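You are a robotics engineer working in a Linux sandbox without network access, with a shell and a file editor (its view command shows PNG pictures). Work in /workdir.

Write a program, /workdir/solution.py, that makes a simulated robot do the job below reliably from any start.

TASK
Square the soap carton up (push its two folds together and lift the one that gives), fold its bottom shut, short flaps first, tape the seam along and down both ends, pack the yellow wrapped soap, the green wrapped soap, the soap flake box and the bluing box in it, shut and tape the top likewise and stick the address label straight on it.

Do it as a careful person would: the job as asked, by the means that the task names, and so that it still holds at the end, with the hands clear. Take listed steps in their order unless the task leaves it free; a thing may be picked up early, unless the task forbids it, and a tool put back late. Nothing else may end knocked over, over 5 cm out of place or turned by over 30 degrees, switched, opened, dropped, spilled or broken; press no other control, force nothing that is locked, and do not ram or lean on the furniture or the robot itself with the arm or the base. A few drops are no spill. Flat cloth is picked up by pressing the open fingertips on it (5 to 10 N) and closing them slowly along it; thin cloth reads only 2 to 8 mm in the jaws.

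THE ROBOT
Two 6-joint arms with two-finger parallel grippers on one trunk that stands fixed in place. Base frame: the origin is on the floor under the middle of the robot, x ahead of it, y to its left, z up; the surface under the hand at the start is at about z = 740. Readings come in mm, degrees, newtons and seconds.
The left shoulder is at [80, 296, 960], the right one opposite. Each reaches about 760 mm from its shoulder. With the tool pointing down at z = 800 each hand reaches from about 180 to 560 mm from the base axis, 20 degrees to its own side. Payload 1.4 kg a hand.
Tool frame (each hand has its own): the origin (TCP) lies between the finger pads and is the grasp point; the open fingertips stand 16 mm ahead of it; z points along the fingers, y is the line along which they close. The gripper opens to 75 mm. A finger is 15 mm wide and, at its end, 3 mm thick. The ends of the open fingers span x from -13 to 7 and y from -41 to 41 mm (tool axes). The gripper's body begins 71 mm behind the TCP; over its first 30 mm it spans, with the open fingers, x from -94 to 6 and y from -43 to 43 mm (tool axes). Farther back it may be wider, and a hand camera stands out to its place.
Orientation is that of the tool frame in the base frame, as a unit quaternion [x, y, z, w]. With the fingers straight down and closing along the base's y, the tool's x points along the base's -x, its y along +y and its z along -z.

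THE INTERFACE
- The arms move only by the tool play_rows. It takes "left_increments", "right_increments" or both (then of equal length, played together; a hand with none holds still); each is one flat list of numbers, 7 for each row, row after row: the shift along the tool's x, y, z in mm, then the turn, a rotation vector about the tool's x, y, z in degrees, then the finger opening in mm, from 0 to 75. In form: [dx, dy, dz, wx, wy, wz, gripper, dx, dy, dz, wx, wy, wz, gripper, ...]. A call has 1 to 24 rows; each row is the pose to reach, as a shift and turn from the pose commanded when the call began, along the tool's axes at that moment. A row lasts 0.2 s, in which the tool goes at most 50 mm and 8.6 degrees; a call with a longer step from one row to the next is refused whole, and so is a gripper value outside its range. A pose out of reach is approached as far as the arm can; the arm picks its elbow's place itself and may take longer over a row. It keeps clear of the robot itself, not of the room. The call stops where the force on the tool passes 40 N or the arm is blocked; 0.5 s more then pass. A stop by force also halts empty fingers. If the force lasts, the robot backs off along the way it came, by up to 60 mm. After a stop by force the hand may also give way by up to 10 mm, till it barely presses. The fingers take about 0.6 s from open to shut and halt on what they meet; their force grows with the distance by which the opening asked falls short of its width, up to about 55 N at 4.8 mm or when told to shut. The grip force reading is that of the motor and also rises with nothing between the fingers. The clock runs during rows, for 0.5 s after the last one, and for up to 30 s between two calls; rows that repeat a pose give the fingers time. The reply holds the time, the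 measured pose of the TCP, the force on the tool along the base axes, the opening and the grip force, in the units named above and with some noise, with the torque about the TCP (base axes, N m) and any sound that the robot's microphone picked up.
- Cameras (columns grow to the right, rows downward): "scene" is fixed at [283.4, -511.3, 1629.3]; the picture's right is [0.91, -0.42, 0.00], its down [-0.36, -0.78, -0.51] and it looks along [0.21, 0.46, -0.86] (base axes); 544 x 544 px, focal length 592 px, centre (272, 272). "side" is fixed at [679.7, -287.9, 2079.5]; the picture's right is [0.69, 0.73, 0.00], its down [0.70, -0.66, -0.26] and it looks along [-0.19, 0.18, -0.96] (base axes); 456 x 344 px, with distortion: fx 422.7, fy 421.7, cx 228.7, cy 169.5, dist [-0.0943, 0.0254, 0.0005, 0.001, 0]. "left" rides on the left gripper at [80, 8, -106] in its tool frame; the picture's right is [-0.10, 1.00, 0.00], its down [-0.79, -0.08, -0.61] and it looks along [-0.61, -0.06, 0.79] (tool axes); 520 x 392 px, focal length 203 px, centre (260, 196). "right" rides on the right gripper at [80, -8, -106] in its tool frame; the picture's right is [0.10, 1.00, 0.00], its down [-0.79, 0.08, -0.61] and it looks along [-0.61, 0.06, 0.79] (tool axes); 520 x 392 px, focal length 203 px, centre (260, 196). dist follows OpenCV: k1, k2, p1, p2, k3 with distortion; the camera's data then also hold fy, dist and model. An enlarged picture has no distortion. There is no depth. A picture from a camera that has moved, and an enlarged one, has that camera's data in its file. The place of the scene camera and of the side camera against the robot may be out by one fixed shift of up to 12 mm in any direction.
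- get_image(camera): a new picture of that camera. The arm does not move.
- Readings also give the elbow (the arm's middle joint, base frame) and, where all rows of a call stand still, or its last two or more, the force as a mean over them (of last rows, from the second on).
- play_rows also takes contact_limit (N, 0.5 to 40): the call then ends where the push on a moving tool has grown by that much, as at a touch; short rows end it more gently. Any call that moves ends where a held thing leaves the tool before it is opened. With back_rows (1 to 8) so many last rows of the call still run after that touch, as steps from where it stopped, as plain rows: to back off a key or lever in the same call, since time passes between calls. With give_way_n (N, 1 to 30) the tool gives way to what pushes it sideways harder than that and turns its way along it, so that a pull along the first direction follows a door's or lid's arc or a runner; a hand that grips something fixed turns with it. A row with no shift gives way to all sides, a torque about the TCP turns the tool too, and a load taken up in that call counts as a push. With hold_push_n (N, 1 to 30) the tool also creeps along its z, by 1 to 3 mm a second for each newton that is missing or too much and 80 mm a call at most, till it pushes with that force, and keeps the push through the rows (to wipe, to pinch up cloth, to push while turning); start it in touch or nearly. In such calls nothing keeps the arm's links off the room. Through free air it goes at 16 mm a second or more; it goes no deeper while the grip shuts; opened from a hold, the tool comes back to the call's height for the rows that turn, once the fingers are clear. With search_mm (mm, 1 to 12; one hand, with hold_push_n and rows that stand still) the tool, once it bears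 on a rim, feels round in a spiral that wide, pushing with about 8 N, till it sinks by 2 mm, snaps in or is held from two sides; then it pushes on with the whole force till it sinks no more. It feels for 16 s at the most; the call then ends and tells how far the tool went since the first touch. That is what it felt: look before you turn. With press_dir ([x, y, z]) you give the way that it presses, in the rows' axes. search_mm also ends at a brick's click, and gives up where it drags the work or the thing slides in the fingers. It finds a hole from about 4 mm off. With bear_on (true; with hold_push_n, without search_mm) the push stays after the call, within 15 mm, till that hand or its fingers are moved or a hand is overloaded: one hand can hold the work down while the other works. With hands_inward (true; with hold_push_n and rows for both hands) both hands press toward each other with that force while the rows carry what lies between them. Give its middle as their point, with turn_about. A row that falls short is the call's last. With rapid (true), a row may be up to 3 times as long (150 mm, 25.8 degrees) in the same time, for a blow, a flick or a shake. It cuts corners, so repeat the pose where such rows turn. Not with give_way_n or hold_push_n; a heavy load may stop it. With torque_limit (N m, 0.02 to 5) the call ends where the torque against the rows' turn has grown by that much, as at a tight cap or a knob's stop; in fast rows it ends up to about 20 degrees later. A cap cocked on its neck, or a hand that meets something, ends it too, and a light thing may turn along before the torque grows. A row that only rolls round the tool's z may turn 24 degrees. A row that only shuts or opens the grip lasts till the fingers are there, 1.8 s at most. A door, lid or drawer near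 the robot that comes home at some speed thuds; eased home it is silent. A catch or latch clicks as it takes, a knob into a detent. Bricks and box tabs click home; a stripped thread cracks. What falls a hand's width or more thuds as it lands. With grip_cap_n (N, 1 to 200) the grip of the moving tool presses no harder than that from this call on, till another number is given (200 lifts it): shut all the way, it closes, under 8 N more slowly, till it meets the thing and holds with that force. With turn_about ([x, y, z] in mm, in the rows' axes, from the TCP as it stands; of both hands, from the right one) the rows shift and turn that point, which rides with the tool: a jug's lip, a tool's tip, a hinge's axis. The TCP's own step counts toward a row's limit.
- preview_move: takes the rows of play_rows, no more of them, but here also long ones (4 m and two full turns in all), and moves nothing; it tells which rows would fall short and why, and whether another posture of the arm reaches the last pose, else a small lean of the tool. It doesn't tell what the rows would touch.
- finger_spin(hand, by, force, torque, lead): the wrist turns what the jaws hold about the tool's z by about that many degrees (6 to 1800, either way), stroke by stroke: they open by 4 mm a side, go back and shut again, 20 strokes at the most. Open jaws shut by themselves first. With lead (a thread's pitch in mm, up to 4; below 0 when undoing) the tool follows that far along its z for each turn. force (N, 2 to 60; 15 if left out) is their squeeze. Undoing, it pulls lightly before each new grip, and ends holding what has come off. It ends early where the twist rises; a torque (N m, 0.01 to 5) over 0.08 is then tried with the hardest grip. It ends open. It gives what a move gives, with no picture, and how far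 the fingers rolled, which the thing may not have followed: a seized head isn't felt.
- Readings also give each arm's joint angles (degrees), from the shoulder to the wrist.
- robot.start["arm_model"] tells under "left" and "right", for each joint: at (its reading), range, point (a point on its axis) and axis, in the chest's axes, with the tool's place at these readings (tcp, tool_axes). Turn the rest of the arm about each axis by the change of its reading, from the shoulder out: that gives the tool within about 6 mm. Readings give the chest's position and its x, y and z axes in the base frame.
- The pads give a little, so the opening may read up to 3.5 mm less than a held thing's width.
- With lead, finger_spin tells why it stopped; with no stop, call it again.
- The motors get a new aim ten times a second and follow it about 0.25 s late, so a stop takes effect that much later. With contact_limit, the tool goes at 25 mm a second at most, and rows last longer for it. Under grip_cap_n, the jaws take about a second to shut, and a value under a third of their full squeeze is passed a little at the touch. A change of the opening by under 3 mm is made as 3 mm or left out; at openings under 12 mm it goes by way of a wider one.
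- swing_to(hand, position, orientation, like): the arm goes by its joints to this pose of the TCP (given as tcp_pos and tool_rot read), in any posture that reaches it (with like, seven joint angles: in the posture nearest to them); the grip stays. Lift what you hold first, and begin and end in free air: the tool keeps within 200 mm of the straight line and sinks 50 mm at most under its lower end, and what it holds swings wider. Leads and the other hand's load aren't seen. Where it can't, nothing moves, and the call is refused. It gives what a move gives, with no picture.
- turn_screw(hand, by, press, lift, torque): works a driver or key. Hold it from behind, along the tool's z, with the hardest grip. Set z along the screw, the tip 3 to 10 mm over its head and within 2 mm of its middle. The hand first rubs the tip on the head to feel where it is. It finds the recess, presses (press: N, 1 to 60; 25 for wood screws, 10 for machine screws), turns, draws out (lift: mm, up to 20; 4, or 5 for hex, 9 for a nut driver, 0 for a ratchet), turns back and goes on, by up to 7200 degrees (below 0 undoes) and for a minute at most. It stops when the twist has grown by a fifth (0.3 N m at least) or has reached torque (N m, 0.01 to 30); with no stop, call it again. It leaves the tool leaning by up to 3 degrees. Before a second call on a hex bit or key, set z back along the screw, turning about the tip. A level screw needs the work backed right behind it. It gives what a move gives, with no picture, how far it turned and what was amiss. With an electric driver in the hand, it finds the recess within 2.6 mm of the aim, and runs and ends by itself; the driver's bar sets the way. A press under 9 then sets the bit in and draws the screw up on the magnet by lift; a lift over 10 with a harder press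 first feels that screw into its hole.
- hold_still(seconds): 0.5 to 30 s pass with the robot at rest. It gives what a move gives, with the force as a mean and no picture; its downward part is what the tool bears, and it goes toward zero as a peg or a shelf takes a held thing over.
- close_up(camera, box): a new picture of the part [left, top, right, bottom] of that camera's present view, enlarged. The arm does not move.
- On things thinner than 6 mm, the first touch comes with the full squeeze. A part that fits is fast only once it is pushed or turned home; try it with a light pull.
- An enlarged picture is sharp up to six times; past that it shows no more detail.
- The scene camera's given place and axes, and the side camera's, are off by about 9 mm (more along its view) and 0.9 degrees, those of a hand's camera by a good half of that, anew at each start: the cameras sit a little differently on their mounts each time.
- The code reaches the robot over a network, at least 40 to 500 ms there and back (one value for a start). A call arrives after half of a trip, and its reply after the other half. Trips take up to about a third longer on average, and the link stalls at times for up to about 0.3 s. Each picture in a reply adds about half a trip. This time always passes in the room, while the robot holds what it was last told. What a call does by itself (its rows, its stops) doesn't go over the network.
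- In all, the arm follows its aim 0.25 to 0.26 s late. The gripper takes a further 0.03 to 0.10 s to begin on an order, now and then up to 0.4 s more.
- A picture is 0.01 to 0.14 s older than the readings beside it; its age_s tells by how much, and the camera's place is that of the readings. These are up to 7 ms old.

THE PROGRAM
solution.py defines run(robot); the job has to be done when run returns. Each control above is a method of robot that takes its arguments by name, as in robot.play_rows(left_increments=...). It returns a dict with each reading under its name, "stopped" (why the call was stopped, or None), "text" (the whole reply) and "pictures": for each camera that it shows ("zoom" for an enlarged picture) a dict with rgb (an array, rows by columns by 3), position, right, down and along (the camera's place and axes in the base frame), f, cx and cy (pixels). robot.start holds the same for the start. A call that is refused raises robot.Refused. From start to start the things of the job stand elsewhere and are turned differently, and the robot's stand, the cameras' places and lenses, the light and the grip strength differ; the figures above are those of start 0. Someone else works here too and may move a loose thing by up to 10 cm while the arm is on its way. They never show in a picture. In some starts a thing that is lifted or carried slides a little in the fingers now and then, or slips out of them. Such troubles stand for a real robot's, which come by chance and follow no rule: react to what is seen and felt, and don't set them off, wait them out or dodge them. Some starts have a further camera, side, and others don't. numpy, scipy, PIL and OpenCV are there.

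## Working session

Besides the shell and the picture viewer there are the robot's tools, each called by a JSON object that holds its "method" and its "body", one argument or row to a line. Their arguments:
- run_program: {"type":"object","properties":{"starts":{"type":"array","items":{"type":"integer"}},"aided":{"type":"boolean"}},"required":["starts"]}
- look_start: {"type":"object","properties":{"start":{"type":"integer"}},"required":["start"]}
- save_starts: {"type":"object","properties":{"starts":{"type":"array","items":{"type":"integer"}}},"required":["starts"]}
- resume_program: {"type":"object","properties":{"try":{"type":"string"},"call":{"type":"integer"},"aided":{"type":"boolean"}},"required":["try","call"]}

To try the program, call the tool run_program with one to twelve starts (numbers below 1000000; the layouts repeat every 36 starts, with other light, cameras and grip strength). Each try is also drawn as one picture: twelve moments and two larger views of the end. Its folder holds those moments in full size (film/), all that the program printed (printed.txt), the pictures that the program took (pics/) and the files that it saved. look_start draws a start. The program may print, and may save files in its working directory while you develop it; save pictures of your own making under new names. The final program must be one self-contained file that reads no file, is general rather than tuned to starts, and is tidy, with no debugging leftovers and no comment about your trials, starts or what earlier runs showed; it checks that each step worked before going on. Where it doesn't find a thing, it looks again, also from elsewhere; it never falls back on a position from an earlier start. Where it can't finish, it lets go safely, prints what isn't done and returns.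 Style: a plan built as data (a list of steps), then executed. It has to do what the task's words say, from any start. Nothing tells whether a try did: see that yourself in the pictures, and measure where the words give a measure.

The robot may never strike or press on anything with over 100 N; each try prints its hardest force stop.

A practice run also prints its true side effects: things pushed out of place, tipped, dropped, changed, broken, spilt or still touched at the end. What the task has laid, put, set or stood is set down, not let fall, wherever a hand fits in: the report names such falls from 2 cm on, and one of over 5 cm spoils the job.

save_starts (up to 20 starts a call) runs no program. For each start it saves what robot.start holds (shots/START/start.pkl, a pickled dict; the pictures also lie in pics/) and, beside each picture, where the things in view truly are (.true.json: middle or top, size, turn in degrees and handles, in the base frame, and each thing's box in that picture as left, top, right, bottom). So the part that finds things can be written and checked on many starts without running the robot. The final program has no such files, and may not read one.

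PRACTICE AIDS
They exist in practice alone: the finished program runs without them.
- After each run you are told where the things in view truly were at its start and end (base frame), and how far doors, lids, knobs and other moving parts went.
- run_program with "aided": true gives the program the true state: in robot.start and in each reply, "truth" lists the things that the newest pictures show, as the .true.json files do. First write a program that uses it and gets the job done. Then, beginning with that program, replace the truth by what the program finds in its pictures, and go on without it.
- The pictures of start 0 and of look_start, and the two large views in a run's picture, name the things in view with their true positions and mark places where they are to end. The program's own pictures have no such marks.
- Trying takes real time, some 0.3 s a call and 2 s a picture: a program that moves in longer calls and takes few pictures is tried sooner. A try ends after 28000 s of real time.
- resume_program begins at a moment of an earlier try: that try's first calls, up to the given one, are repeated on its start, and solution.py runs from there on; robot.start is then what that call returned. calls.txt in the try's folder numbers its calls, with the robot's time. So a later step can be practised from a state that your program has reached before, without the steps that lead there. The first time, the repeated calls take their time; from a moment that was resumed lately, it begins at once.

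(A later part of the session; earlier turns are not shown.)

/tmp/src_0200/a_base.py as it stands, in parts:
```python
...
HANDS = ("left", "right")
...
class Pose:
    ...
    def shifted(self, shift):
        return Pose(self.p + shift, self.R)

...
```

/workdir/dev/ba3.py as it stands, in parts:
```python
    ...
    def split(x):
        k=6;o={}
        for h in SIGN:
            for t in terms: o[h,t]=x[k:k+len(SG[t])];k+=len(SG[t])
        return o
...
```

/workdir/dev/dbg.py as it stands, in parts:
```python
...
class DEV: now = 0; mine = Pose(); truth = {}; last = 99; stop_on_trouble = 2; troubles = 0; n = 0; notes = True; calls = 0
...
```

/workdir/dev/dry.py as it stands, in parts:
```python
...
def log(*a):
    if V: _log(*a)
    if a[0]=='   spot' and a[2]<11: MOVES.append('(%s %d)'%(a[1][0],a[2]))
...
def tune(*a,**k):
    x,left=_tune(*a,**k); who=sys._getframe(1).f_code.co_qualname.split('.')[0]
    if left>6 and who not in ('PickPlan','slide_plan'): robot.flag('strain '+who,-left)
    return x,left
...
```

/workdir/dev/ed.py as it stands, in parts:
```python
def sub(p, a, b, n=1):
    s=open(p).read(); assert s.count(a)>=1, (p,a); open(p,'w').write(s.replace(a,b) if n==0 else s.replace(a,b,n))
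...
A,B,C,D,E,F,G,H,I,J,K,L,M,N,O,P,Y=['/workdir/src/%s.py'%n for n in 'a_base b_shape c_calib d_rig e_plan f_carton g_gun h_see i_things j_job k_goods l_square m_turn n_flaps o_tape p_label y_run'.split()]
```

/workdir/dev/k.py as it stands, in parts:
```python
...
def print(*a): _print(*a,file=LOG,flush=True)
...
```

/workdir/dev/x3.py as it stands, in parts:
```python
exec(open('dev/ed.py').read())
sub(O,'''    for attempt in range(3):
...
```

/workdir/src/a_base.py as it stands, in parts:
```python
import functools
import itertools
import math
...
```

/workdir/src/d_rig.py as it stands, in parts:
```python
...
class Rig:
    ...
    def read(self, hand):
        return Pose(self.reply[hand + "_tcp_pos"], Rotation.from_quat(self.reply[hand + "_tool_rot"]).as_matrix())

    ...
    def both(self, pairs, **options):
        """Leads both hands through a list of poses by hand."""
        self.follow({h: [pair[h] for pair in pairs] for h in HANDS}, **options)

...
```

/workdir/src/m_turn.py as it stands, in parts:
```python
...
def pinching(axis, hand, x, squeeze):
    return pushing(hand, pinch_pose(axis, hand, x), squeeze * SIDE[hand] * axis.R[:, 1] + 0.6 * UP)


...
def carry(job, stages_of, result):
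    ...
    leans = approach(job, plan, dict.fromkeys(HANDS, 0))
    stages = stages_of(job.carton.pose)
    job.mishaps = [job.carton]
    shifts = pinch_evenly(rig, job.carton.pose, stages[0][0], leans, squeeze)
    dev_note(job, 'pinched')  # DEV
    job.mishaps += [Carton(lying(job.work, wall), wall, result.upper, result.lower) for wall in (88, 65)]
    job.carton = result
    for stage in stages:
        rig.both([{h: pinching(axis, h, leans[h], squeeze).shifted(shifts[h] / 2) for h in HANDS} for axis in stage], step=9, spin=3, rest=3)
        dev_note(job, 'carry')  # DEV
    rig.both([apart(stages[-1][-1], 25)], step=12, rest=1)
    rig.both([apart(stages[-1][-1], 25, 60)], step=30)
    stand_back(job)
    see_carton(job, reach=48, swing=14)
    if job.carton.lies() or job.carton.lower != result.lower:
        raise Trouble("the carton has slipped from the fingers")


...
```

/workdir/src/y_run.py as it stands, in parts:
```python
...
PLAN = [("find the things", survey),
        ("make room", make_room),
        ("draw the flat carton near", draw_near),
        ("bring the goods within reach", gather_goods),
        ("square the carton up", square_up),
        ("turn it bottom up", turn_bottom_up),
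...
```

```bash
cd /workdir; cat src/o_tape.py src/p_label.py; grep -n "angle" src/c_calib.py
```

```text
# ---------------------------------------------------------------- taping

FOR_TAPING = gun_grasp(178, 10, True)
STEEP, LOW = 86, 42


def gun_strain(job, gun, grasp):
    lifted = gun.shifted(55 * UP)
    return worst([Stance({"right": p}, openings={"right": 52}) for p in (gun @ grasp, (gun @ grasp).backed(70), lifted @ grasp)],
                 job.obstacles("gun"))


def bearing(job, gun, force=(0, 0, 0)):
    """The pose to command so that the held gun stands at a pose, its roller pushing with a force."""
    grasp = job.holding["right"][1]
    pose = pushing("right", gun @ grasp, GUN_WEIGHT * UP, grasp.inv()(GUN_MIDDLE))
    return pushing("right", pose, force, grasp.inv().p)


def rolled(gun, roll):
    """The gun turned about its handle, and how high it then has to be lifted to rest on its edge."""
    return gun @ Pose((0, HANDLE_Y, 0), rx(roll)) @ Pose((0, -HANDLE_Y, 0)), 82 * abs(sin(roll)) * UP


def find_gun_again(job):
    """Whether the gun is still about where it was."""
    expected = job.gun
    pose = see_close(job, gun_model(), expected @ Pose(ROLL), 380, "right")
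    job.gun = pose @ Pose(-ROLL) if pose else search(job, find_gun, "tape gun")
    return pose and np.dot(job.gun.gap(expected), (1, 2)) < 25


def take_gun(job, grasp, roll=0.0):
    rig = job.rig
    job.travel({"right": (rolled(job.gun, roll)[0] @ grasp).backed(70)}, {"right": 52}, rest=2)
    if not find_gun_again(job):
        raise Trouble("the tape gun has been moved")
    gun, lift = rolled(job.gun, roll)
    close_in(rig, "right", (gun @ grasp).backed(42), gun @ grasp)
    along, _, height = gun.inv()(rig.pose("right").p)
    rig.set_grip("right", 30, rest=1, grip_cap_n=200)
    rig.work_fingers({"right": rig.aim["right"].shifted(lift / 2)}, 0, rest=4)
    if not 17 < rig.opening("right") < 29:
        raise Trouble("the fingers missed the tape gun's handle")
    job.take_up("right", "gun", Pose((along, HANDLE_Y, height), grasp.R), GUN_BALLS)


def release_gun(job, gun, roll=0.0):
    rig, pose = job.rig, rolled(gun, roll)[0] @ job.holding["right"][1]
    rig.go("right", pose.shifted(rolled(gun, roll)[1] / 2 - UP), step=10, rest=1)
    rig.set_grip("right", 52)
    job.let_be("right", gun)
    rig.go("right", pose.backed(75), step=25)


def lay_gun(job, gun):
    job.travel({"right": bearing(job, gun.shifted(50 * UP))})
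    job.rig.go("right", bearing(job, gun.shifted(8 * UP)), step=12)
    release_gun(job, gun)


def shift_gun(job, goal, slack=0.0):
    """Slides the gun to the goal, give or take the slack; where it lies far out, the hand leans and tips it."""
    middle = Pose(GUN_MIDDLE)

    def eased(x):
        dx, dy, yaw = slack * np.tanh(x[4:])
        return goal @ middle @ Pose((dx, dy, 0), rz(0.75 * yaw)) @ middle.inv()

    def stances(x):
        return [Stance({"right": (rolled(gun, roll)[0] @ gun_grasp(*x[:2], False)).backed(back)}, openings={"right": 52})
                for gun, roll in ((job.gun, x[2]), (eased(x), x[3])) for back in (0, 70)]

    x, left = tune(stances, (232, 10, 0, 0, 0, 0, 0), (5, 12, 4, 2, 0.5, 0.5, 0.5), job.obstacles("gun"))
    log('  shift gun', x, round(left, 1), np.array(job.gun.gap(goal)))  # DEV
    take_gun(job, gun_grasp(*x[:2], False), x[2])
    first, last = (Pose.shifted(*rolled(gun, roll)) @ middle for gun, roll in ((job.gun, x[2]), (eased(x), x[3])))
    way = [first.towards(last, k) @ middle.inv() @ job.holding["right"][1] for k in np.linspace(0, 1, 6)]
    job.rig.go("right", *[pose.shifted(3 * UP) for pose in way], step=15, spin=6, rest=1)
    job.rig.settle("right", way[-1].shifted(UP), within=3, tries=2)
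    release_gun(job, eased(x), x[3])


def handy_gun_pose(job, near):
    """The nearest pose in which the gun lies free and can be held as taping needs."""
    middle, others, best = Pose(GUN_MIDDLE), job.obstacles("gun") + working_zone(job.work), (np.inf, None)
    changes = itertools.product(range(-140, 41, 20), range(-60, 161, 20), range(-12, 67, 6))
    for cost, x, y, yaw in sorted((math.hypot(x, y) / 25 + abs(yaw) / 12, x, y, yaw) for x, y, yaw in changes):
        if cost > best[0]:
            break
        gun = (near @ middle @ Pose(R=rz(yaw))).shifted((x, y, 0)) @ middle.inv()
        if job.rig.room("right", gun @ FOR_TAPING) < 0 or not job.table.holds(gun([ROLL, (-225, HANDLE_Y, 0)]), 10).all():
            continue
        crowded = max(0, 15 - clearances(placed(gun, GUN_BALLS), others).min())
        best = min(best, (cost + gun_strain(job, gun, FOR_TAPING) + crowded, gun), key=lambda option: option[0])
    if not best[1]:
        raise Trouble("no place to take the tape gun from")
    return best[1]


def ready_gun(job):
    for _ in range(3):
        if gun_strain(job, job.gun, FOR_TAPING) < 10:
            return
        shift_gun(job, handy_gun_pose(job, job.gun))
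        find_gun_again(job)
    raise Trouble("the tape gun does not come to lie within reach")


def return_gun(job):
    for attempt in range(3):
        far, turned = (job.gun @ Pose(GUN_MIDDLE)).gap(job.gun_home @ Pose(GUN_MIDDLE))
        log('  gun from home', round(far), round(turned))  # DEV
        if far < (38 if attempt else 25) and turned < (23 if attempt else 15):
            return
        shift_gun(job, job.gun_home, 22 / (1 + attempt / 2))
        find_gun_again(job)
    raise Trouble("the tape gun is not back in its place")


def far_hold(box, x, gap=0.0):
    """The closed left hand on the far flap, out of the gun's way."""
    return touching(leaning(box, *x[1:]), box((66, limited(x[0], 105), LONG_HINGE + BOARD / 2)), UP, gap)


def far_hold_plan(job):
    box = job.carton.pose
    guns = [gun_at(box, *place) for place in ((40, 12, 85), (123, 12, 46), (153, 2, 42), (136, -56, 42), (165, -30, 46))]

    def stances(x):
        return [Stance({"left": far_hold(box, x), "right": gun @ FOR_TAPING}, carton_blocks(box, SHUT), {"right": 22},
                       placed(gun, GUN_BALLS), apart=31) for gun in guns]

    x, left = tune(stances, (60, 40, 42, -60), (40, 25, 25, 40), job.obstacles("carton", "gun"), [(60, 25, 55, -95), (110, 45, 45, -70)])
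    log('  far hold', x, round(left, 1))  # DEV
    return functools.partial(far_hold, box, x)


def roll_in_hand(job):
    """Where the hand's camera sees the roll: along the handle and along the fingers, the ways in which the gun can slide."""
    view, model = job.rig.look("right"), gun_model()
    view.pose = (job.rig.pose("right") @ job.holding["right"][1].inv() @ Pose(ROLL, rx(90))).inv() @ view.pose
    view.free = np.ones_like(view.free)
    return Sight([view], np.zeros(3), 160).fit(model, Pose(R=rx(-90)), 32, 6).p[:2]


def aim_gun(job):
    """Takes the gun to the carton's right end, and takes it anew if it slides in the fingers on the way."""
    for attempt in range(3):
        take_gun(job, FOR_TAPING)
        seated = roll_in_hand(job)
        job.rig.go("right", bearing(job, job.gun.shifted(60 * UP)), step=20)
        job.travel({"right": bearing(job, gun_at(job.carton.pose, -165, -48, STEEP))}, rest=1)
        dev_gun(job, 'ready')  # DEV
        slid = roll_in_hand(job) - seated
        log('  grasp', seated, slid)  # DEV
        if np.linalg.norm(slid * (1, 0.5)) < 4 + 3 * attempt:
            return
        lay_gun(job, job.gun)
    raise Trouble("the tape gun keeps sliding in the fingers")


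def run_tape(job, across, hold):
    """Rolls the tape up the right end, along the seam and down the left end, and cuts it.
    The left hand keeps the flaps down: across the seam at first, then on the far flap."""
    rig, box, top = job.rig, job.carton.pose, -3.0

    def gun(along, height, rise, push=0.0, press=0.0):
        return bearing(job, gun_at(box, along, top + height, rise), box.R @ vec(0, push, -press))

    def roller():
        return (box.inv() @ rig.pose("right") @ job.holding["right"][1].inv()).p - (0, 0, LONG_HINGE + BOARD / 2)

    def holding(pose, push, press):
        return pushing("left", pose, box.R @ vec(0, push, -press))

    rig.go("right", gun(-160, -54, STEEP), gun(-140, -54, STEEP), step=15)
    rig.both([{"right": gun(-135, -54, STEEP, 6), "left": holding(across, -2.5, 12)}], step=10, rest=1)
    right_end = roller()[1]
    dev_gun(job, 'wall')  # DEV
    rig.go("right", gun(right_end, -18, STEEP, 6), step=10)
    rig.heard.clear()
    rig.go("right", gun(right_end, 18, STEEP, 4.5), step=5)
    dev_gun(job, 'over')  # DEV
    rig.both([{"right": gun(right_end + 23, 24, STEEP), "left": holding(across, 0, 12)}], step=10)
    rig.go("right", gun(right_end + 25, 12, STEEP, 0.5, 5), step=8)
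    dev_gun(job, 'down')  # DEV
    rig.go("right", gun(-25, 12, 90, 0.5, 5), step=14)
    top += roller()[2] - ROLLER
    dev_gun(job, 'mid')  # DEV
    rig.go("left", across.shifted(25 * UP), step=25)
    job.travel({"left": hold(25)}, {"left": 0})
    rig.go("left", hold(), holding(hold(), 0, 9), step=12, rest=1)
    rig.go("right", gun(40, 12, 85, 0.5, 6), gun(70, 12, 70, 0.5, 8), gun(98, 12, 55, 0.5, 8), gun(112, 12, 48, 0.5, 6), step=10)
    dev_gun(job, 'end')  # DEV
    left_end = right_end + 2 * (HALF_LENGTH + BOARD / 2 + ROLLER) - 1
    for landing in (-8, -14):
        rig.go("right", gun(left_end + 4, 12, LOW, 0.5, 4), gun(left_end + 15, 8, LOW, 0, 2), step=6)
        dev_gun(job, 'drop')  # DEV
        rig.go("right", gun(left_end + 14, landing - 2, LOW), gun(left_end + 4, landing, LOW), step=8)
        dev_gun(job, 'off')  # DEV
        rig.both([{"right": gun(left_end, landing, LOW, -5.5), "left": holding(hold(), 2, 9)}], step=8, rest=1)
        dev_gun(job, 'wall2')  # DEV
        rig.go("right", gun(left_end, -40, LOW, -5.5), step=10)
        dev_gun(job, 'half')  # DEV
        if roller()[2] < -24:
            break
    whole = "rip" in rig.heard and "snap" not in rig.heard
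    rig.go("right", gun(left_end, -60, LOW, -5.5), step=10, rest=1)
    dev_gun(job, 'bottom')  # DEV
    rig.both([{"right": gun(left_end + 8, -58, LOW), "left": holding(hold(), 0, 9)}], step=15)
    dev_gun(job, 'c0')  # DEV
    rig.go("right", gun(left_end + 25, -50, 55), step=15)
    dev_gun(job, 'c1')  # DEV
    rig.go("left", hold(20), hold(20).shifted(box.R @ vec(0, 30, 20)), step=25)
    dev_gun(job, 'c2')  # DEV
    rig.go("right", gun(left_end + 45, 20, 55), gun(165, 65, 80), gun(60, 70, 90), step=25, may_stop=True)
    dev_gun(job, 'cut')  # DEV
    return whole


def tape_shows(job):
    """Whether tape is seen all along the seam and well down both ends, more orange or shinier than the card beside it."""
    top, wall = LONG_HINGE + BOARD / 2, HALF_LENGTH + BOARD / 2
    spots = [(y, top) for y in np.linspace(-105, 105, 8)] + [(side * wall, top - depth) for side in (-1, 1) for depth in (14, 32)]
    points = job.carton.pose([[(x, y, z) for x in (-45, -9, 0, 9, 45)] for y, z in spots])
    normals = np.array([UP if z == top else np.sign(y) * job.carton.pose.R[:, 1] for y, z in spots])
    views, contrasts = job.rig.look_at(job.carton.pose.p, 380), []
    for view in views:
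        logs = np.log(view.sample(cv2.blur(view.rgb, (3, 3)), points) + 8.0)
        excess = np.median(logs[:, 1:4], axis=1) - logs[:, [0, 4]].mean(1)
        contrast = np.maximum(excess[:, 0] - excess[:, 2], excess[:, 0])
        behind = hidden(view.pose.p, points.reshape(-1, 3), job.carton.blocks()).reshape(points.shape[:2])
        rays = view.pose.p - points[:, 2]
        facing = (normals * rays).sum(1) > 0.17 * np.linalg.norm(rays, axis=1)
        contrasts.append(np.where((view.sees(points) & ~behind).all(1) & facing, contrast, -np.inf))
    log('  tape', *['%s %s' % (v.camera[0], np.round(100 * np.maximum(c, -0.99)).astype(int)) for v, c in zip(views, contrasts)])  # DEV
    keep(job, 'tape', views, job.carton.model(), job.carton.pose, 380)  # DEV
    best = np.max(contrasts, axis=0)
    return ((best > 0.12) | np.isinf(best)).all()


def tape(job):
    bring_to_work(job, 42, 9)
    for flap in LONG_FLAPS:
        if job.carton.upper[flap] < 30:
            fold_long_flap(job, flap)
    ready_gun(job)
    across, hold = press_flaps_shut(job), far_hold_plan(job)
    aim_gun(job)
    unbroken = run_tape(job, across, hold)
    end_pressing(job)
    lay_gun(job, job.gun)
    stand_back(job)
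    see_carton(job, reach=32, swing=10)
    if not (tape_shows(job) and unbroken):
        see_carton(job, *LONG_FLAPS)
        raise Trouble("the tape does not run the whole way")

# ---------------------------------------------------------------- the label

LABEL_PLACE = Pose((-40, 5, LONG_HINGE + BOARD / 2), rz(-90))


def label_clamp(tilt):
    """The frame of the fingertips on the label's free end, in the label's frame; its x runs down between the pads."""
    return Pose((16 - LABEL[0] / 2, 0, 0), ry(tilt))


def label_grip(swing, side, flipped):
    """The left hand in the frame of its fingertips, swung aside in the plane of the pads."""
    axes = rz(-swing) @ tool_axes((1, 0, 0), (0, -1 if flipped else 1, 0))
    return Pose(vec(0, limited(side, 20), 0) - axes @ vec(0, 0, 16), axes)


def laying_label(job, grip, tilt, forth, up):
    return job.carton.pose @ LABEL_PLACE @ Pose((forth, 0, up)) @ label_clamp(tilt) @ grip


def on_label(job, along, gap=0.0):
    """The closed right hand on the label as it lies on the carton."""
    box = job.carton.pose
    return touching(leaning(box, -25, -22, -60), (box @ LABEL_PLACE)((along, 0, 0)), UP, gap)


def label_plan(job):
    """The clamp and grip with which the hand keeps clear of the carton, at the feeder and in laying the label."""
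    plans = []
    for flipped in (False, True):
        def stances(x):
            clamp, grip = label_clamp(25 + limited(x[2], 18)), label_grip(*x[:2], flipped)
            for back, up in ((55, 18), (25, 0), (0, 0), (50, 80)):
                pose = job.feeder @ Pose((-back, 0, up)) @ clamp @ grip
                yield Stance({"left": pose}, openings={"left": 22}, others=job.carton.blocks())
            for place in ((10, 8, 85), (10, 7, 38), (20, 3, 22), (30, 0, 6), (30, -75, 45)):
                yield Stance({"left": laying_label(job, grip, *place), "right": on_label(job, 42)}, job.carton.blocks())

        x, left = tune(stances, (0, 0, 0), (16, 9, 5), job.obstacles("feeder", "carton"), [(40, 10, 10), (-20, 10, 10)])
        plans.append((left + np.abs(x) @ (0.06, 0, 0.2) + 2 * flipped, label_clamp(25 + limited(x[2], 18)), label_grip(*x[:2], flipped)))
        log('  label', flipped, x, round(left, 1))  # DEV
    return min(plans, key=lambda plan: plan[0])[1:]


def take_label(job):
    rig = job.rig
    for _ in range(3):
        expected, (clamp, grip) = job.feeder, label_plan(job)
        grasp = clamp @ grip
        job.travel({"left": expected @ Pose((-55, 0, 18)) @ grasp}, {"left": 22}, rest=2)
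        pose = see_close(job, label_model(), expected, 180, "left")
        job.feeder = pose or search(job, find_label, "label")
        if pose and sum(pose.gap(expected)) < 18:
            break
    else:
        raise Trouble("the label does not stay in place")
    for back, step in ((25, 15), (0, 8)):
        pose = job.feeder @ Pose((-back, 0, 0)) @ grasp
        rig.go("left", pose, step=step, rest=1)
        rig.settle("left", pose)
    rig.set_grip("left", 0, rest=4, grip_cap_n=200)
    st(rig, 'label grip')  # DEV
    offset = job.feeder.inv()(rig.pose("left").p) - grasp.p
    balls = np.array([(x, y, (-57 - x) / 3, 14) for x in (-20, 15, 48) for y in (-26, 0, 26)])
    job.take_up("left", "label", label_clamp(25) @ grip.shifted(offset * (1, 1, 0)), balls)
    rig.go("left", *[job.feeder @ Pose((-back, 0, up)) @ grasp for back, up in ((10, 10), (25, 25), (40, 45), (50, 80))], step=8)
    st(rig, 'label off')  # DEV
    if rig.opening("left") < 0.15 and see_close(job, label_model(), job.feeder, 180, "left", THING_MATCH + 0.1):
        job.let_be("left", None)
        raise Trouble("the fingers missed the label")


def stick_label(job):
    """The left hand lays the label's far end on the carton, the right presses it on, and then all of it."""
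    rig = job.rig
    if "left" not in job.holding:
        take_label(job)
    laying = functools.partial(laying_label, job, label_clamp(25).inv() @ job.holding["left"][1])
    finger = functools.partial(on_label, job)

    def press(along):
        rig.go("right", finger(along, 20), finger(along), pushing("right", finger(along), -6 * UP), step=13, rest=2)

    approach(job, lambda: ({"left": laying(10, 8, 85), "right": finger(110, 60)}, None), {"right": 0})
    rig.go("left", laying(10, 8, 62), step=12, rest=1)
    rig.settle("left", laying(10, 8, 62), within=1)
    lag = Pose(rig.aim["left"].p - rig.pose("left").p)
    rig.go("left", *[lag @ laying(*place) for place in ((10, 7, 38), (20, 3, 22), (30, 0, 6))], step=7, rest=1)
    press(42)
    rig.set_grip("left", 14, rest=2)
    job.let_be("left", None)
    rig.go("left", laying(30, -15, 6), step=5)
    rig.go("left", laying(30, -40, 8), laying(30, -75, 45), step=15)
    for along in (14, -14, -43):
        rig.go("right", rig.pose("right").shifted(10 * UP), step=14)
        press(along)
    rig.go("right", finger(-43, 30), finger(20, 80), step=20)


def check_label(job):
    stand_back(job)
    see_carton(job)
    goal = job.carton.pose @ LABEL_PLACE
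    model = Model([Block(Pose(), LABEL)], 10)
    model.add_spots("white", 1.0, np.linspace(-50, 50, 8), (-33, 33), [0.2])
    pose, match = best_fit(job.rig.look_at(goal.p, 260), model, [goal], 140, 32, 30)
    log('label on carton', goal.inv()(pose.p), goal.gap(pose), match)  # DEV
    if match < THING_MATCH or goal.gap(pose)[1] > 8:
        raise Trouble("the label does not lie straight on the carton")
82:        key.angle = 0
```

```bash
cd /workdir; python3 - <<'E'
import re
exec(open('dev/ed.py').read())
for path, tags in ((L, ['drag']), (M, ['pinch']), (N, ['crease', 'keep', 'grip']), (O, ['shift gun', 'far hold'])):
    lines = open(path).read().split('\n')
    for k, line in enumerate(lines):
        if any(f"log('  {t}'," in line for t in tags) and 'round(left, 1)' in line:
            assert ', left = tune(' in lines[k-1], lines[k-1]
            lines[k-1] = lines[k-1].replace(', left = tune(', ' = tune(') + '[0]'
            lines[k] = line.replace('round(left, 1)', 'round(DEV.strain, 1)')
    open(path, 'w').write('\n'.join(lines))
sub(M, '''        rig.both([{h: pinching(axis, h, leans[h], squeeze).shifted(shifts[h] / 2) for h in HANDS} for axis in stage], step=9, spin=3, rest=3)
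''', '''        pinches = [{h: pinching(axis, h, leans[h], squeeze).shifted(shifts[h] / 2) for h in HANDS} for axis in stage]
        rig.both(pinches, step=9, spin=3, rest=3)
''')
sub(A, 'import functools\n', '''"""Squares up, folds, tapes, packs and labels a soap carton with two arms.

PLAN, at the end of this file, lists the steps. Each finds what it needs in the pictures and checks its result;
after trouble the hands let go, the robot looks again and the step is tried anew.
Lengths are in mm, angles in degrees and forces in N.
"""
import functools
''')
E
sed -n 70,100p src/c_calib.py; grep -n "def tune" -A32 src/e_plan.py; grep -n "DEV" dev/dbg.py | head -20; grep -n "tune\|DEV" dev/dry.py | head
```

```text
def table_features(view, step=1.5):
    """SIFT features of the view as seen from straight above: pixels, places, descriptors."""
    xs, ys = np.arange(140, 860, step), np.arange(-660, 480, step)
    grid = level_grid(xs, ys, TABLE + 18)
    grey = view.sample(cv2.cvtColor(view.rgb, cv2.COLOR_RGB2GRAY), grid, cv2.INTER_CUBIC)
    sharp = (grid - view.pose.p) @ view.pose.R[:, 2] < 2.8 * view.f
    usable = cv2.erode((view.sees(grid) & sharp).astype(np.uint8), np.ones((11, 11)))
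    sift = cv2.SIFT_create(contrastThreshold=0.008, edgeThreshold=12)
    keys = {k.pt: k for k in sift.detect(grey, usable)}.values()
    keys = sorted(keys, key=lambda k: -k.response)[:1100]
    for key in keys:
        key.angle = 0
    keys, looks = sift.compute(grey, keys)
    if len(keys) < 20:
        return None
    cells = np.array([k.pt for k in keys]) - 0.25
    places = grid[0, 0] + step * np.column_stack([cells[:, 1], cells[:, 0], 0 * cells[:, 0]])
    return view.project(places), places, np.sqrt(looks / (looks.sum(1, keepdims=True) + 1e-6))


def match_features(view_a, a, view_b, b):
    """Index pairs of features that look alike, lie near each other and fit one camera motion."""
    distance = 2 - 2 * a[2] @ b[2].T
    rows = np.arange(len(distance))
    best = distance.argmin(1)
    first, mutual = distance[rows, best], distance.argmin(0)[best] == rows
    distance[rows, best] = 9
    near = np.linalg.norm(a[1] - b[1][best], axis=1) < 140
    rows = rows[mutual & near & (first < 0.7 * distance.min(1)) & (first < 0.28)]
    if len(rows) < 10:
72:def tune(stances_of, usual, leeway, obstacles=(), starts=()):
73-    """The numbers near the usual ones for which all stances are comfortable, and the worst strain left."""
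74-    usual, leeway, best = np.array(usual, float), np.array(leeway, float), None
75-
76-    def residuals(x):
77-        return np.concatenate([2 * x] + [strain(s, list(obstacles)) for s in stances_of(usual + leeway * x)])
78-
79-    for first in (usual, *starts):
80-        x, left = minimise(residuals, (np.array(first) - usual) / leeway)
81-        if best is None or left @ left < best[0]:
82-            best = left @ left, usual + leeway * x, left[len(x):].max()
83-        if best[2] < 3:
84-            break
85-    return best[1:]
86-
87-
88-def leaning(frame, toward, left, spin):
89-    """Fingers down in a frame, the hand spun about them and then leant along its x and y."""
90-    return frame.R @ turn((-left, toward, 0)) @ rz(spin) @ DOWN
91-
92-
93-# ---------------------------------------------------------------- ways through free air
94-
95-class Space:
96-    """Tells which joint angles of one arm keep clear of blocks and of the other arm."""
97-
98-    def __init__(self, rig, hand, blocks, other, opening, held):
99-        self.hand, self.blocks, self.other = hand, list(blocks) + ROBOT + [TABLE_TOP], other
100-        self.opening, self.held = opening, held
101-        self.low, self.high = (SAFE_RANGE + rig.offsets[hand][:, None] + (2, -2)).T
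102-        self.ends = []
103-
104-    def balls(self, q):
7:class DEV: now = 0; mine = Pose(); truth = {}; last = 99; stop_on_trouble = 2; troubles = 0; n = 0; notes = True; calls = 0
24:        DEV.now = r.get('time_s', DEV.now)
31:            DEV.truth[key] = dict(t, name=name, t=DEV.now)
34:            r = getattr(self._robot, name)(**k); self.note(r); DEV.calls += 1
39:    for t in sorted(DEV.truth.values(), key=lambda t: -t['t']):
40:        if t['t'] > DEV.now - age:
42:            if 'centre' in t: t['centre'] = DEV.mine(t['centre'])
43:            if 'axis' in t: t['axis'] = DEV.mine.R @ t['axis']
44:            if 'yaw' in t: t['yaw'] = t['yaw'] + heading(DEV.mine.R[:, 0])
73:    DEV.n += 1; name = 'v%04d_%s' % (job.rig.reply['time_s'], kind)
91:        DEV.mine = Pose(np.r_[cb, 0] - rz(ang) @ np.r_[ca, 0], rz(ang))
92:        log('  frame', DEV.mine.p, '%.2f' % ang, 'resid', np.linalg.norm(DEV.mine(np.c_[a, 0 * a[:, 0]])[:, :2] - b, axis=1))
108:    if DEV.notes and job.carton: job.rig.look_at(job.carton.pose.p, size, ('scene',)); return True
132:    pdump('/workdir/dev/ck/%.2f_%d_%d.pkl' % (r['time_s'], r['left_tcp_pos'][0], r['right_tcp_pos'][0]), (what, job, DEV.mine, DEV.calls), rig.robot)
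133:    log('DONE', number, what, 'call', DEV.calls, 't=%.1f real %.0f cpu %.0f' % (r['time_s'], time.time() - T0, time.process_time()))
135:    robot = Spy(job.rig.robot); job.rig.robot = robot; r = robot.start; DEV.now = r['time_s']
140:    f = min(glob.glob('/workdir/dev/ck/*.pkl'), key=far); what, old, DEV.mine, DEV.calls = pload(f, robot); log('RESTORED', what, f)
144:    if first <= number <= DEV.last: log('---', number, what); return True
150:    DEV.troubles += 1
151:    if DEV.troubles >= DEV.stop_on_trouble: raise Enough()
3:V=int(os.environ.get('V',0)); DEV.notes=False; DEV.now=0
83:_tune=tune
84:def tune(*a,**k):
85:    x,left=_tune(*a,**k); who=sys._getframe(1).f_code.co_qualname.split('.')[0]
```

```bash
cd /workdir; cat >> dev/dbg.py <<'E'
DEV.strain = 0.0
_tune0 = tune
def tune(*a, **k):
    x, DEV.strain = _tune0(*a, **k); return x, DEV.strain
E
tail -5 dev/dbg.py; ./mkfinal; export OMP_NUM_THREADS=1 OPENBLAS_NUM_THREADS=1; N=6 Q=1 timeout 200 python3 dev/dry.py 4 | tail -5; ./mkfinal; cp solution.py dev/final_a.py; python3 -c "
for L in (2,3,4,5,6,8,17,18,19,20,21,22): print(1008+L, (1008+L)%36, end='; ')"
```

```text
    except Exception: log(traceback.format_exc()); raise
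DEV.strain = 0.0
_tune0 = tune
def tune(*a, **k):
    x, DEV.strain = _tune0(*a, **k); return x, DEV.strain
unused attr angle 331
2787 solution.py
05:10:52
layout 4 sim 138 s, 16 pics, cpu 32 g* (b 10) (b 10) b* (s 10) (s 10) s* 
   make room: {'l~yellow ': -2} 
     slide soap  [597. -80.] ('right', [-74.0, 74.0]) 
   bring the goods within reach: {'l~feeder': -4}
unused attr angle 331
2787 solution.py
05:11:26
1010 2; 1011 3; 1012 4; 1013 5; 1014 6; 1016 8; 1025 17; 1026 18; 1027 19; 1028 20; 1029 21; 1030 22; 
```

{"method": "run_program", "body": {
  "starts": [1010,1011,1012,1013,1014,1016,1025,1026,1027,1028,1029,1030],
  "aided": false
}}

```text
start 1010: the program ran to its end; ended at 1360 s after 759 calls; force stops 0; side effects: none; picture: runs/081_start1010/film.png
truly, at the start (base frame, mm): soap carton middle [496.0, -214.0, 742.0], turned -84.0 degrees; wrapped soap middle [510.0, 161.0, 759.0], turned -49.0 degrees; soap carton inside top [452.0, -219.0, 828.0], turned -84.0 degrees; wrapped soap middle [328.0, -54.0, 759.0], turned -176.0 degrees; soap flake box middle [351.0, 194.0, 759.0], turned 128.0 degrees; bluing box middle [352.0, 73.0, 756.0], turned -64.0 degrees; address label middle [633.0, 57.0, 815.0], turned -89.0 degrees; soap carton left bottom flap middle [403.0, -189.0, 749.0], turned to 0.0 degrees (shut 90.0, open 0.0); soap carton front bottom flap middle [403.0, -224.0, 742.0], turned to 0.0 degrees (shut 90.0, open 0.0); soap carton left wall middle [493.0, -179.0, 749.0], turned to 2.0 degrees (shut 90.0, open 0.0); soap carton back bottom flap middle [421.0, -393.0, 752.0], turned to 0.0 degrees (shut 90.0, open 0.0); soap carton right bottom flap middle [428.0, -427.0, 745.0], turned to -0.0 degrees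 (shut 90.0, open 0.0); soap carton back wall middle [514.0, -383.0, 752.0], turned to 178.0 degrees (shut 90.0, open 0.0); soap carton left top flap middle [582.0, -170.0, 749.0], turned to 0.0 degrees (shut 90.0, open 0.0); soap carton front top flap middle [590.0, -205.0, 742.0], turned to 0.0 degrees (shut 90.0, open 0.0); soap carton right wall middle [517.0, -418.0, 745.0], turned to 2.0 degrees (shut 90.0, open 0.0)
truly, at the end (base frame, mm): soap carton middle [502.0, -124.0, 792.0], turned -56.0 degrees; wrapped soap middle [473.0, -164.0, 765.0], turned 124.0 degrees; soap carton inside top [430.0, -172.0, 748.0], turned -56.0 degrees; wrapped soap middle [410.0, -207.0, 765.0], turned -56.0 degrees; soap flake box middle [471.0, -165.0, 803.0], turned 125.0 degrees; bluing box middle [410.0, -203.0, 800.0], turned 125.0 degrees; address label middle [395.0, -198.0, 845.0], turned -144.0 degrees; soap carton back wall middle [359.0, -222.0, 792.0], turned to 90.4 degrees (shut 90.0, open 0.0); soap carton back top flap middle [394.0, -197.0, 843.0], turned to 90.2 degrees (shut 90.0, open 0.0); soap carton right top flap middle [474.0, -238.0, 839.0], turned to 89.9 degrees (shut 90.0, open 0.0); soap carton back bottom flap middle [394.0, -197.0, 742.0], turned to 90.0 degrees (shut 90.0, open 0.0); soap carton right wall middle [498.0, -274.0, 792.0], turned to 89.6 degrees (shut 90.0, open 0.0); soap carton left top flap middle [386.0, -106.0, 828.0], turned to 104.6 degrees (shut 90.0, open 0.0); soap carton front top flap middle [466.0, -148.0, 843.0], turned to 90.2 degrees (shut 90.0, open 0.0); soap carton left wall middle [362.0, -72.0, 792.0], turned to 89.6 degrees (shut 90.0, open 0.0); soap carton left bottom flap middle [386.0, -107.0, 751.0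], turned to 97.1 degrees (shut 90.0, open 0.0)
truly, parts that move: soap carton left bottom flap turns from 90 (shut) to 0 (open) degrees: 0 at the start, 0 to 172 on the way, 97.1 at the end; soap carton front bottom flap turns from 90 (shut) to 0 (open) degrees: 0 at the start, 0 to 90.7 on the way, 90 at the end; soap carton left wall turns from 90 (shut) to 0 (open) degrees: 2 at the start, 2 to 133.8 on the way, 89.6 at the end; soap carton back bottom flap turns from 90 (shut) to 0 (open) degrees: 0 at the start, -0.3 to 90.7 on the way, 90 at the end; soap carton right bottom flap turns from 90 (shut) to 0 (open) degrees: -0 at the start, -0 to 172 on the way, 89.7 at the end; soap carton back wall turns from 90 (shut) to 0 (open) degrees: 178 at the start, 46.2 to 178 on the way, 90.4 at the end; soap carton left top flap turns from 90 (shut) to 0 (open) degrees: 0 at the start, 0 to 172 on the way, 104.6 at the end; soap carton front top flap turns from 90 (shut) to 0 (open) degrees: 0 at the start, -6.4 to 90.3 on the way, 90.2 at the end
fold the top's near long flap: the carton is not to be seen as it should stand
tape the top: the tape does not run the whole way
tape the top: stopped: stopped in row 18 (left hand): the arm was blocked; the commanded pose is now the measured one
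tape the top: stopped: stopped in row 12 (left hand): the arm was blocked (hand on something outside); the commanded pose is now the measured one
tape the top: stopped: stopped in row 11 (left hand): the arm was blocked (hand on something outside); the commanded pose is now the measured one
tape the top: stopped: stopped in row 11 (left hand): the arm was blocked (hand on something outside); the commanded pose is now the measured one
The carton is packed, taped and labelled.

start 1011: the program ran to its end; ended at 1192 s after 653 calls; force stops 0; side effects: none; picture: runs/081_start1011/film.png
truly, at the start (base frame, mm): soap carton middle [426.0, -214.0, 742.0], turned -92.0 degrees; wrapped soap middle [344.0, -10.0, 759.0], turned -73.0 degrees; soap carton inside top [381.0, -213.0, 828.0], turned -92.0 degrees; wrapped soap middle [346.0, 176.0, 759.0], turned -72.0 degrees; soap flake box middle [468.0, -20.0, 759.0], turned 24.0 degrees; bluing box middle [458.0, 89.0, 756.0], turned 156.0 degrees; address label middle [589.0, 108.0, 815.0], turned -104.0 degrees; soap carton left bottom flap middle [337.0, -176.0, 749.0], turned to 0.0 degrees (shut 90.0, open 0.0); soap carton front bottom flap middle [332.0, -211.0, 742.0], turned to 0.0 degrees (shut 90.0, open 0.0); soap carton left wall middle [427.0, -179.0, 749.0], turned to 2.0 degrees (shut 90.0, open 0.0); soap carton back bottom flap middle [327.0, -381.0, 752.0], turned to 0.0 degrees (shut 90.0, open 0.0); soap carton left top flap middle [517.0, -182.0, 749.0], turned to 0.0 degrees (shut 90.0, open 0.0); soap carton back wall middle [420.0, -384.0, 752.0], turned to 178.0 degrees (shut 90.0, open 0.0); soap carton right bottom flap middle [329.0, -416.0, 745.0], turned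 to -0.0 degrees (shut 90.0, open 0.0); soap carton front top flap middle [520.0, -217.0, 742.0], turned to 0.0 degrees (shut 90.0, open 0.0); soap carton right wall middle [419.0, -419.0, 745.0], turned to 2.0 degrees (shut 90.0, open 0.0)
truly, at the end (base frame, mm): soap carton middle [541.0, -105.0, 792.0], turned -58.0 degrees; wrapped soap middle [518.0, -146.0, 765.0], turned -55.0 degrees; soap carton inside top [467.0, -151.0, 748.0], turned -58.0 degrees; wrapped soap middle [458.0, -182.0, 765.0], turned 117.0 degrees; soap flake box middle [510.0, -147.0, 803.0], turned 121.0 degrees; bluing box middle [451.0, -183.0, 800.0], turned -55.0 degrees; address label middle [436.0, -177.0, 845.0], turned -149.0 degrees; soap carton back wall middle [397.0, -203.0, 792.0], turned to 92.3 degrees (shut 90.0, open 0.0); soap carton back top flap middle [434.0, -180.0, 843.0], turned to 90.2 degrees (shut 90.0, open 0.0); soap carton right top flap middle [509.0, -222.0, 839.0], turned to 89.9 degrees (shut 90.0, open 0.0); soap carton left top flap middle [428.0, -85.0, 828.0], turned to 104.4 degrees (shut 90.0, open 0.0); soap carton back bottom flap middle [434.0, -180.0, 742.0], turned to 90.0 degrees (shut 90.0, open 0.0); soap carton right wall middle [534.0, -258.0, 792.0], turned to 87.7 degrees (shut 90.0, open 0.0); soap carton left wall middle [405.0, -51.0, 792.0], turned to 87.7 degrees (shut 90.0, open 0.0); soap carton front top flap middle [504.0, -128.0, 843.0], turned to 90.2 degrees (shut 90.0, open 0.0); soap carton left bottom flap middle [429.0, -86.0, 751.0], turned to 97.1 degrees (shut 90.0, open 0.0)
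truly, parts that move: soap carton left bottom flap turns from 90 (shut) to 0 (open) degrees: 0 at the start, 0 to 172 on the way, 97.1 at the end; soap carton front bottom flap turns from 90 (shut) to 0 (open) degrees: 0 at the start, -1.5 to 90.6 on the way, 90 at the end; soap carton left wall turns from 90 (shut) to 0 (open) degrees: 2 at the start, 2 to 135 on the way, 87.7 at the end; soap carton back bottom flap turns from 90 (shut) to 0 (open) degrees: 0 at the start, -2.6 to 90.5 on the way, 90 at the end; soap carton left top flap turns from 90 (shut) to 0 (open) degrees: 0 at the start, 0 to 172 on the way, 104.4 at the end; soap carton back wall turns from 90 (shut) to 0 (open) degrees: 178 at the start, 45 to 178 on the way, 92.3 at the end; soap carton right bottom flap turns from 90 (shut) to 0 (open) degrees: -0 at the start, -0 to 172 on the way, 89.7 at the end; soap carton front top flap turns from 90 (shut) to 0 (open) degrees: 0 at the start, -4.8 to 90.3 on the way, 90.2 at the end
tape the top: the tape does not run the whole way
The carton is packed, taped and labelled.

start 1012: the program ran to its end; ended at 1167 s after 647 calls; force stops 0; side effects: none; picture: runs/081_start1012/film.png
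truly, at the start (base frame, mm): soap carton middle [467.0, -282.0, 742.0], turned -104.0 degrees; wrapped soap middle [413.0, 116.0, 759.0], turned -110.0 degrees; soap carton inside top [424.0, -271.0, 828.0], turned -104.0 degrees; wrapped soap middle [374.0, 16.0, 759.0], turned -169.0 degrees; soap flake box middle [605.0, -86.0, 759.0], turned -107.0 degrees; bluing box middle [490.0, -41.0, 756.0], turned -126.0 degrees; address label middle [560.0, 103.0, 815.0], turned -59.0 degrees; soap carton left bottom flap middle [389.0, -226.0, 749.0], turned to 0.0 degrees (shut 90.0, open 0.0); soap carton front bottom flap middle [376.0, -259.0, 742.0], turned to 0.0 degrees (shut 90.0, open 0.0); soap carton left wall middle [476.0, -248.0, 749.0], turned to 2.0 degrees (shut 90.0, open 0.0); soap carton back bottom flap middle [334.0, -424.0, 752.0], turned to 0.0 degrees (shut 90.0, open 0.0); soap carton left top flap middle [563.0, -271.0, 749.0], turned to 0.0 degrees (shut 90.0, open 0.0); soap carton right bottom flap middle [329.0, -459.0, 745.0], turned to -0.0 degrees (shut 90.0, open 0.0); soap carton back wall middle [425.0, -447.0, 752.0], turned to 178.0 degrees (shut 90.0, open 0.0); soap carton front top flap middle [558.0, -306.0, 742.0], turned to 0.0 degrees (shut 90.0, open 0.0); soap carton right wall middle [416.0, -481.0, 745.0], turned to 2.0 degrees (shut 90.0, open 0.0)
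truly, at the end (base frame, mm): wrapped soap middle [481.0, -201.0, 765.0], turned 129.0 degrees; soap carton inside top [439.0, -207.0, 748.0], turned -56.0 degrees; wrapped soap middle [427.0, -238.0, 765.0], turned -58.0 degrees; soap flake box middle [482.0, -199.0, 803.0], turned -55.0 degrees; bluing box middle [422.0, -239.0, 800.0], turned -54.0 degrees; address label middle [405.0, -232.0, 845.0], turned -145.0 degrees; soap carton back wall middle [371.0, -260.0, 792.0], turned to 91.8 degrees (shut 90.0, open 0.0); soap carton back top flap middle [406.0, -236.0, 843.0], turned to 90.1 degrees (shut 90.0, open 0.0); soap carton right top flap middle [484.0, -275.0, 839.0], turned to 89.9 degrees (shut 90.0, open 0.0); soap carton back bottom flap middle [406.0, -236.0, 742.0], turned to 90.0 degrees (shut 90.0, open 0.0); soap carton left top flap middle [397.0, -143.0, 828.0], turned to 104.7 degrees (shut 90.0, open 0.0); soap carton front top flap middle [475.0, -183.0, 843.0], turned to 90.1 degrees (shut 90.0, open 0.0); soap carton right wall middle [510.0, -310.0, 792.0], turned to 88.2 degrees (shut 90.0, open 0.0); soap carton left wall middle [372.0, -109.0, 792.0], turned to 88.2 degrees (shut 90.0, open 0.0); soap carton left bottom flap middle [397.0, -143.0, 751.0], turned to 97.4 degrees (shut 90.0, open 0.0); soap carton front bottom flap middle [475.0, -183.0, 742.0], turned to 90.0 degrees (shut 90.0, open 0.0)
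truly, parts that move: soap carton left bottom flap turns from 90 (shut) to 0 (open) degrees: 0 at the start, 0 to 172 on the way, 97.4 at the end; soap carton front bottom flap turns from 90 (shut) to 0 (open) degrees: 0 at the start, -0.5 to 90.6 on the way, 90 at the end; soap carton left wall turns from 90 (shut) to 0 (open) degrees: 2 at the start, 2 to 134.6 on the way, 88.2 at the end; soap carton back bottom flap turns from 90 (shut) to 0 (open) degrees: 0 at the start, -1.8 to 90.6 on the way, 90 at the end; soap carton left top flap turns from 90 (shut) to 0 (open) degrees: 0 at the start, 0 to 172 on the way, 104.7 at the end; soap carton right bottom flap turns from 90 (shut) to 0 (open) degrees: -0 at the start, -0 to 172 on the way, 89.7 at the end; soap carton back wall turns from 90 (shut) to 0 (open) degrees: 178 at the start, 45.4 to 178 on the way, 91.8 at the end; soap carton front top flap turns from 90 (shut) to 0 (open) degrees: 0 at the start, -1.8 to 90.1 on the way, 90.1 at the end
The carton is packed, taped and labelled.

start 1013: the program ran to its end; ended at 1273 s after 692 calls; force stops 0; side effects: none; picture: runs/081_start1013/film.png
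truly, at the start (base frame, mm): soap carton middle [398.0, -97.0, 742.0], turned -80.0 degrees; wrapped soap middle [404.0, 139.0, 759.0], turned 104.0 degrees; soap carton inside top [354.0, -105.0, 828.0], turned -80.0 degrees; wrapped soap middle [416.0, 257.0, 759.0], turned 43.0 degrees; soap flake box middle [559.0, 122.0, 759.0], turned -104.0 degrees; bluing box middle [561.0, 279.0, 756.0], turned -131.0 degrees; address label middle [655.0, 236.0, 815.0], turned -86.0 degrees; soap carton left bottom flap middle [303.0, -78.0, 749.0], turned to 0.0 degrees (shut 90.0, open 0.0); soap carton front bottom flap middle [305.0, -113.0, 742.0], turned to 0.0 degrees (shut 90.0, open 0.0); soap carton left wall middle [392.0, -62.0, 749.0], turned to 2.0 degrees (shut 90.0, open 0.0); soap carton left top flap middle [481.0, -47.0, 749.0], turned to 0.0 degrees (shut 90.0, open 0.0); soap carton front top flap middle [490.0, -81.0, 742.0], turned to 0.0 degrees (shut 90.0, open 0.0); soap carton back bottom flap middle [334.0, -280.0, 752.0], turned to 0.0 degrees (shut 90.0, open 0.0); soap carton back wall middle [427.0, -265.0, 752.0], turned to 178.0 degrees (shut 90.0, open 0.0); soap carton right bottom flap middle [344.0, -314.0, 745.0], turned to -0.0 degrees (shut 90.0, open 0.0); soap carton right wall middle [433.0, -299.0, 745.0], turned to 2.0 degrees (shut 90.0, open 0.0)
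truly, at the end (base frame, mm): wrapped soap middle [475.0, -186.0, 765.0], turned -51.0 degrees; soap carton inside top [434.0, -193.0, 748.0], turned -53.0 degrees; wrapped soap middle [417.0, -230.0, 765.0], turned 128.0 degrees; soap flake box middle [474.0, -184.0, 803.0], turned -52.0 degrees; bluing box middle [418.0, -230.0, 800.0], turned -51.0 degrees; address label middle [403.0, -222.0, 845.0], turned -143.0 degrees; soap carton back wall middle [368.0, -250.0, 792.0], turned to 92.3 degrees (shut 90.0, open 0.0); soap carton back top flap middle [403.0, -224.0, 843.0], turned to 90.2 degrees (shut 90.0, open 0.0); soap carton right top flap middle [482.0, -259.0, 839.0], turned to 89.9 degrees (shut 90.0, open 0.0); soap carton back bottom flap middle [403.0, -224.0, 742.0], turned to 90.0 degrees (shut 90.0, open 0.0); soap carton left top flap middle [389.0, -131.0, 828.0], turned to 104.6 degrees (shut 90.0, open 0.0); soap carton right wall middle [509.0, -293.0, 792.0], turned to 87.7 degrees (shut 90.0, open 0.0); soap carton front top flap middle [468.0, -167.0, 843.0], turned to 90.2 degrees (shut 90.0, open 0.0); soap carton left wall middle [362.0, -98.0, 792.0], turned to 87.7 degrees (shut 90.0, open 0.0); soap carton left bottom flap middle [389.0, -131.0, 751.0], turned to 97.1 degrees (shut 90.0, open 0.0); red tape gun middle [498.0, -509.0, 769.0], turned 13.0 degrees
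truly, parts that move: soap carton left bottom flap turns from 90 (shut) to 0 (open) degrees: 0 at the start, 0 to 172 on the way, 97.1 at the end; soap carton front bottom flap turns from 90 (shut) to 0 (open) degrees: 0 at the start, -1.2 to 90.6 on the way, 90 at the end; soap carton left wall turns from 90 (shut) to 0 (open) degrees: 2 at the start, 2 to 135 on the way, 87.7 at the end; soap carton left top flap turns from 90 (shut) to 0 (open) degrees: 0 at the start, 0 to 172 on the way, 104.6 at the end; soap carton front top flap turns from 90 (shut) to 0 (open) degrees: 0 at the start, -6.7 to 90.3 on the way, 90.2 at the end; soap carton back bottom flap turns from 90 (shut) to 0 (open) degrees: 0 at the start, 0 to 90.5 on the way, 90 at the end; soap carton back wall turns from 90 (shut) to 0 (open) degrees: 178 at the start, 45 to 178 on the way, 92.3 at the end; soap carton right bottom flap turns from 90 (shut) to 0 (open) degrees: -0 at the start, -0 to 172 on the way, 89.7 at the end
tape the top: the tape does not run the whole way
The carton is packed, taped and labelled.

start 1014: the program ran to its end; ended at 1202 s after 637 calls; force stops 0; side effects: none; picture: runs/081_start1014/film.png
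truly, at the start (base frame, mm): soap carton middle [493.0, -252.0, 742.0], turned -102.0 degrees; wrapped soap middle [338.0, -44.0, 759.0], turned 151.0 degrees; soap carton inside top [449.0, -243.0, 828.0], turned -102.0 degrees; wrapped soap middle [338.0, 106.0, 759.0], turned 179.0 degrees; soap flake box middle [475.0, -60.0, 759.0], turned 0.0 degrees; bluing box middle [508.0, 17.0, 756.0], turned 97.0 degrees; address label middle [595.0, -5.0, 815.0], turned -90.0 degrees; soap carton left bottom flap middle [412.0, -199.0, 749.0], turned to 0.0 degrees (shut 90.0, open 0.0); soap carton front bottom flap middle [401.0, -233.0, 742.0], turned to 0.0 degrees (shut 90.0, open 0.0); soap carton left wall middle [500.0, -217.0, 749.0], turned to 2.0 degrees (shut 90.0, open 0.0); soap carton back bottom flap middle [367.0, -399.0, 752.0], turned to 0.0 degrees (shut 90.0, open 0.0); soap carton back wall middle [459.0, -418.0, 752.0], turned to 178.0 degrees (shut 90.0, open 0.0); soap carton left top flap middle [588.0, -235.0, 749.0], turned to 0.0 degrees (shut 90.0, open 0.0); soap carton front top flap middle [585.0, -270.0, 742.0], turned to 0.0 degrees (shut 90.0, open 0.0); soap carton back top flap middle [551.0, -437.0, 752.0], turned to 0.0 degrees (shut 90.0, open 0.0); label feeder middle [621.0, -5.0, 777.0], turned -90.0 degrees
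truly, at the end (base frame, mm): soap carton middle [486.0, -148.0, 792.0], turned -52.0 degrees; wrapped soap middle [453.0, -194.0, 765.0], turned 128.0 degrees; soap carton inside top [417.0, -201.0, 748.0], turned -52.0 degrees; wrapped soap middle [400.0, -235.0, 765.0], turned -54.0 degrees; soap flake box middle [460.0, -195.0, 803.0], turned 126.0 degrees; bluing box middle [399.0, -234.0, 800.0], turned -52.0 degrees; address label middle [383.0, -220.0, 845.0], turned -142.0 degrees; soap carton back wall middle [348.0, -253.0, 792.0], turned to 89.7 degrees (shut 90.0, open 0.0); soap carton back top flap middle [382.0, -227.0, 843.0], turned to 90.2 degrees (shut 90.0, open 0.0); soap carton right top flap middle [465.0, -263.0, 839.0], turned to 89.9 degrees (shut 90.0, open 0.0); soap carton left top flap middle [368.0, -137.0, 828.0], turned to 105.0 degrees (shut 90.0, open 0.0); soap carton back bottom flap middle [382.0, -227.0, 742.0], turned to 90.0 degrees (shut 90.0, open 0.0); soap carton front top flap middle [452.0, -174.0, 843.0], turned to 90.2 degrees (shut 90.0, open 0.0); soap carton right wall middle [491.0, -297.0, 792.0], turned to 90.3 degrees (shut 90.0, open 0.0); soap carton left wall middle [343.0, -104.0, 792.0], turned to 90.3 degrees (shut 90.0, open 0.0); soap carton left bottom flap middle [369.0, -138.0, 751.0], turned to 97.6 degrees (shut 90.0, open 0.0)
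truly, parts that move: soap carton left bottom flap turns from 90 (shut) to 0 (open) degrees: 0 at the start, 0 to 172 on the way, 97.6 at the end; soap carton front bottom flap turns from 90 (shut) to 0 (open) degrees: 0 at the start, -1 to 90.9 on the way, 90 at the end; soap carton left wall turns from 90 (shut) to 0 (open) degrees: 2 at the start, 2 to 135 on the way, 90.3 at the end; soap carton back bottom flap turns from 90 (shut) to 0 (open) degrees: 0 at the start, -1.5 to 90.9 on the way, 90 at the end; soap carton back wall turns from 90 (shut) to 0 (open) degrees: 178 at the start, 45 to 178 on the way, 89.7 at the end; soap carton left top flap turns from 90 (shut) to 0 (open) degrees: 0 at the start, 0 to 172 on the way, 105 at the end; soap carton front top flap turns from 90 (shut) to 0 (open) degrees: 0 at the start, -1.1 to 90.3 on the way, 90.2 at the end; soap carton back top flap turns from 90 (shut) to 0 (open) degrees: 0 at the start, -0.3 to 90.3 on the way, 90.2 at the end
The carton is packed, taped and labelled.

start 1016: the program ran to its end; ended at 1151 s after 641 calls; force stops 0; side effects: none; picture: runs/081_start1016/film.png
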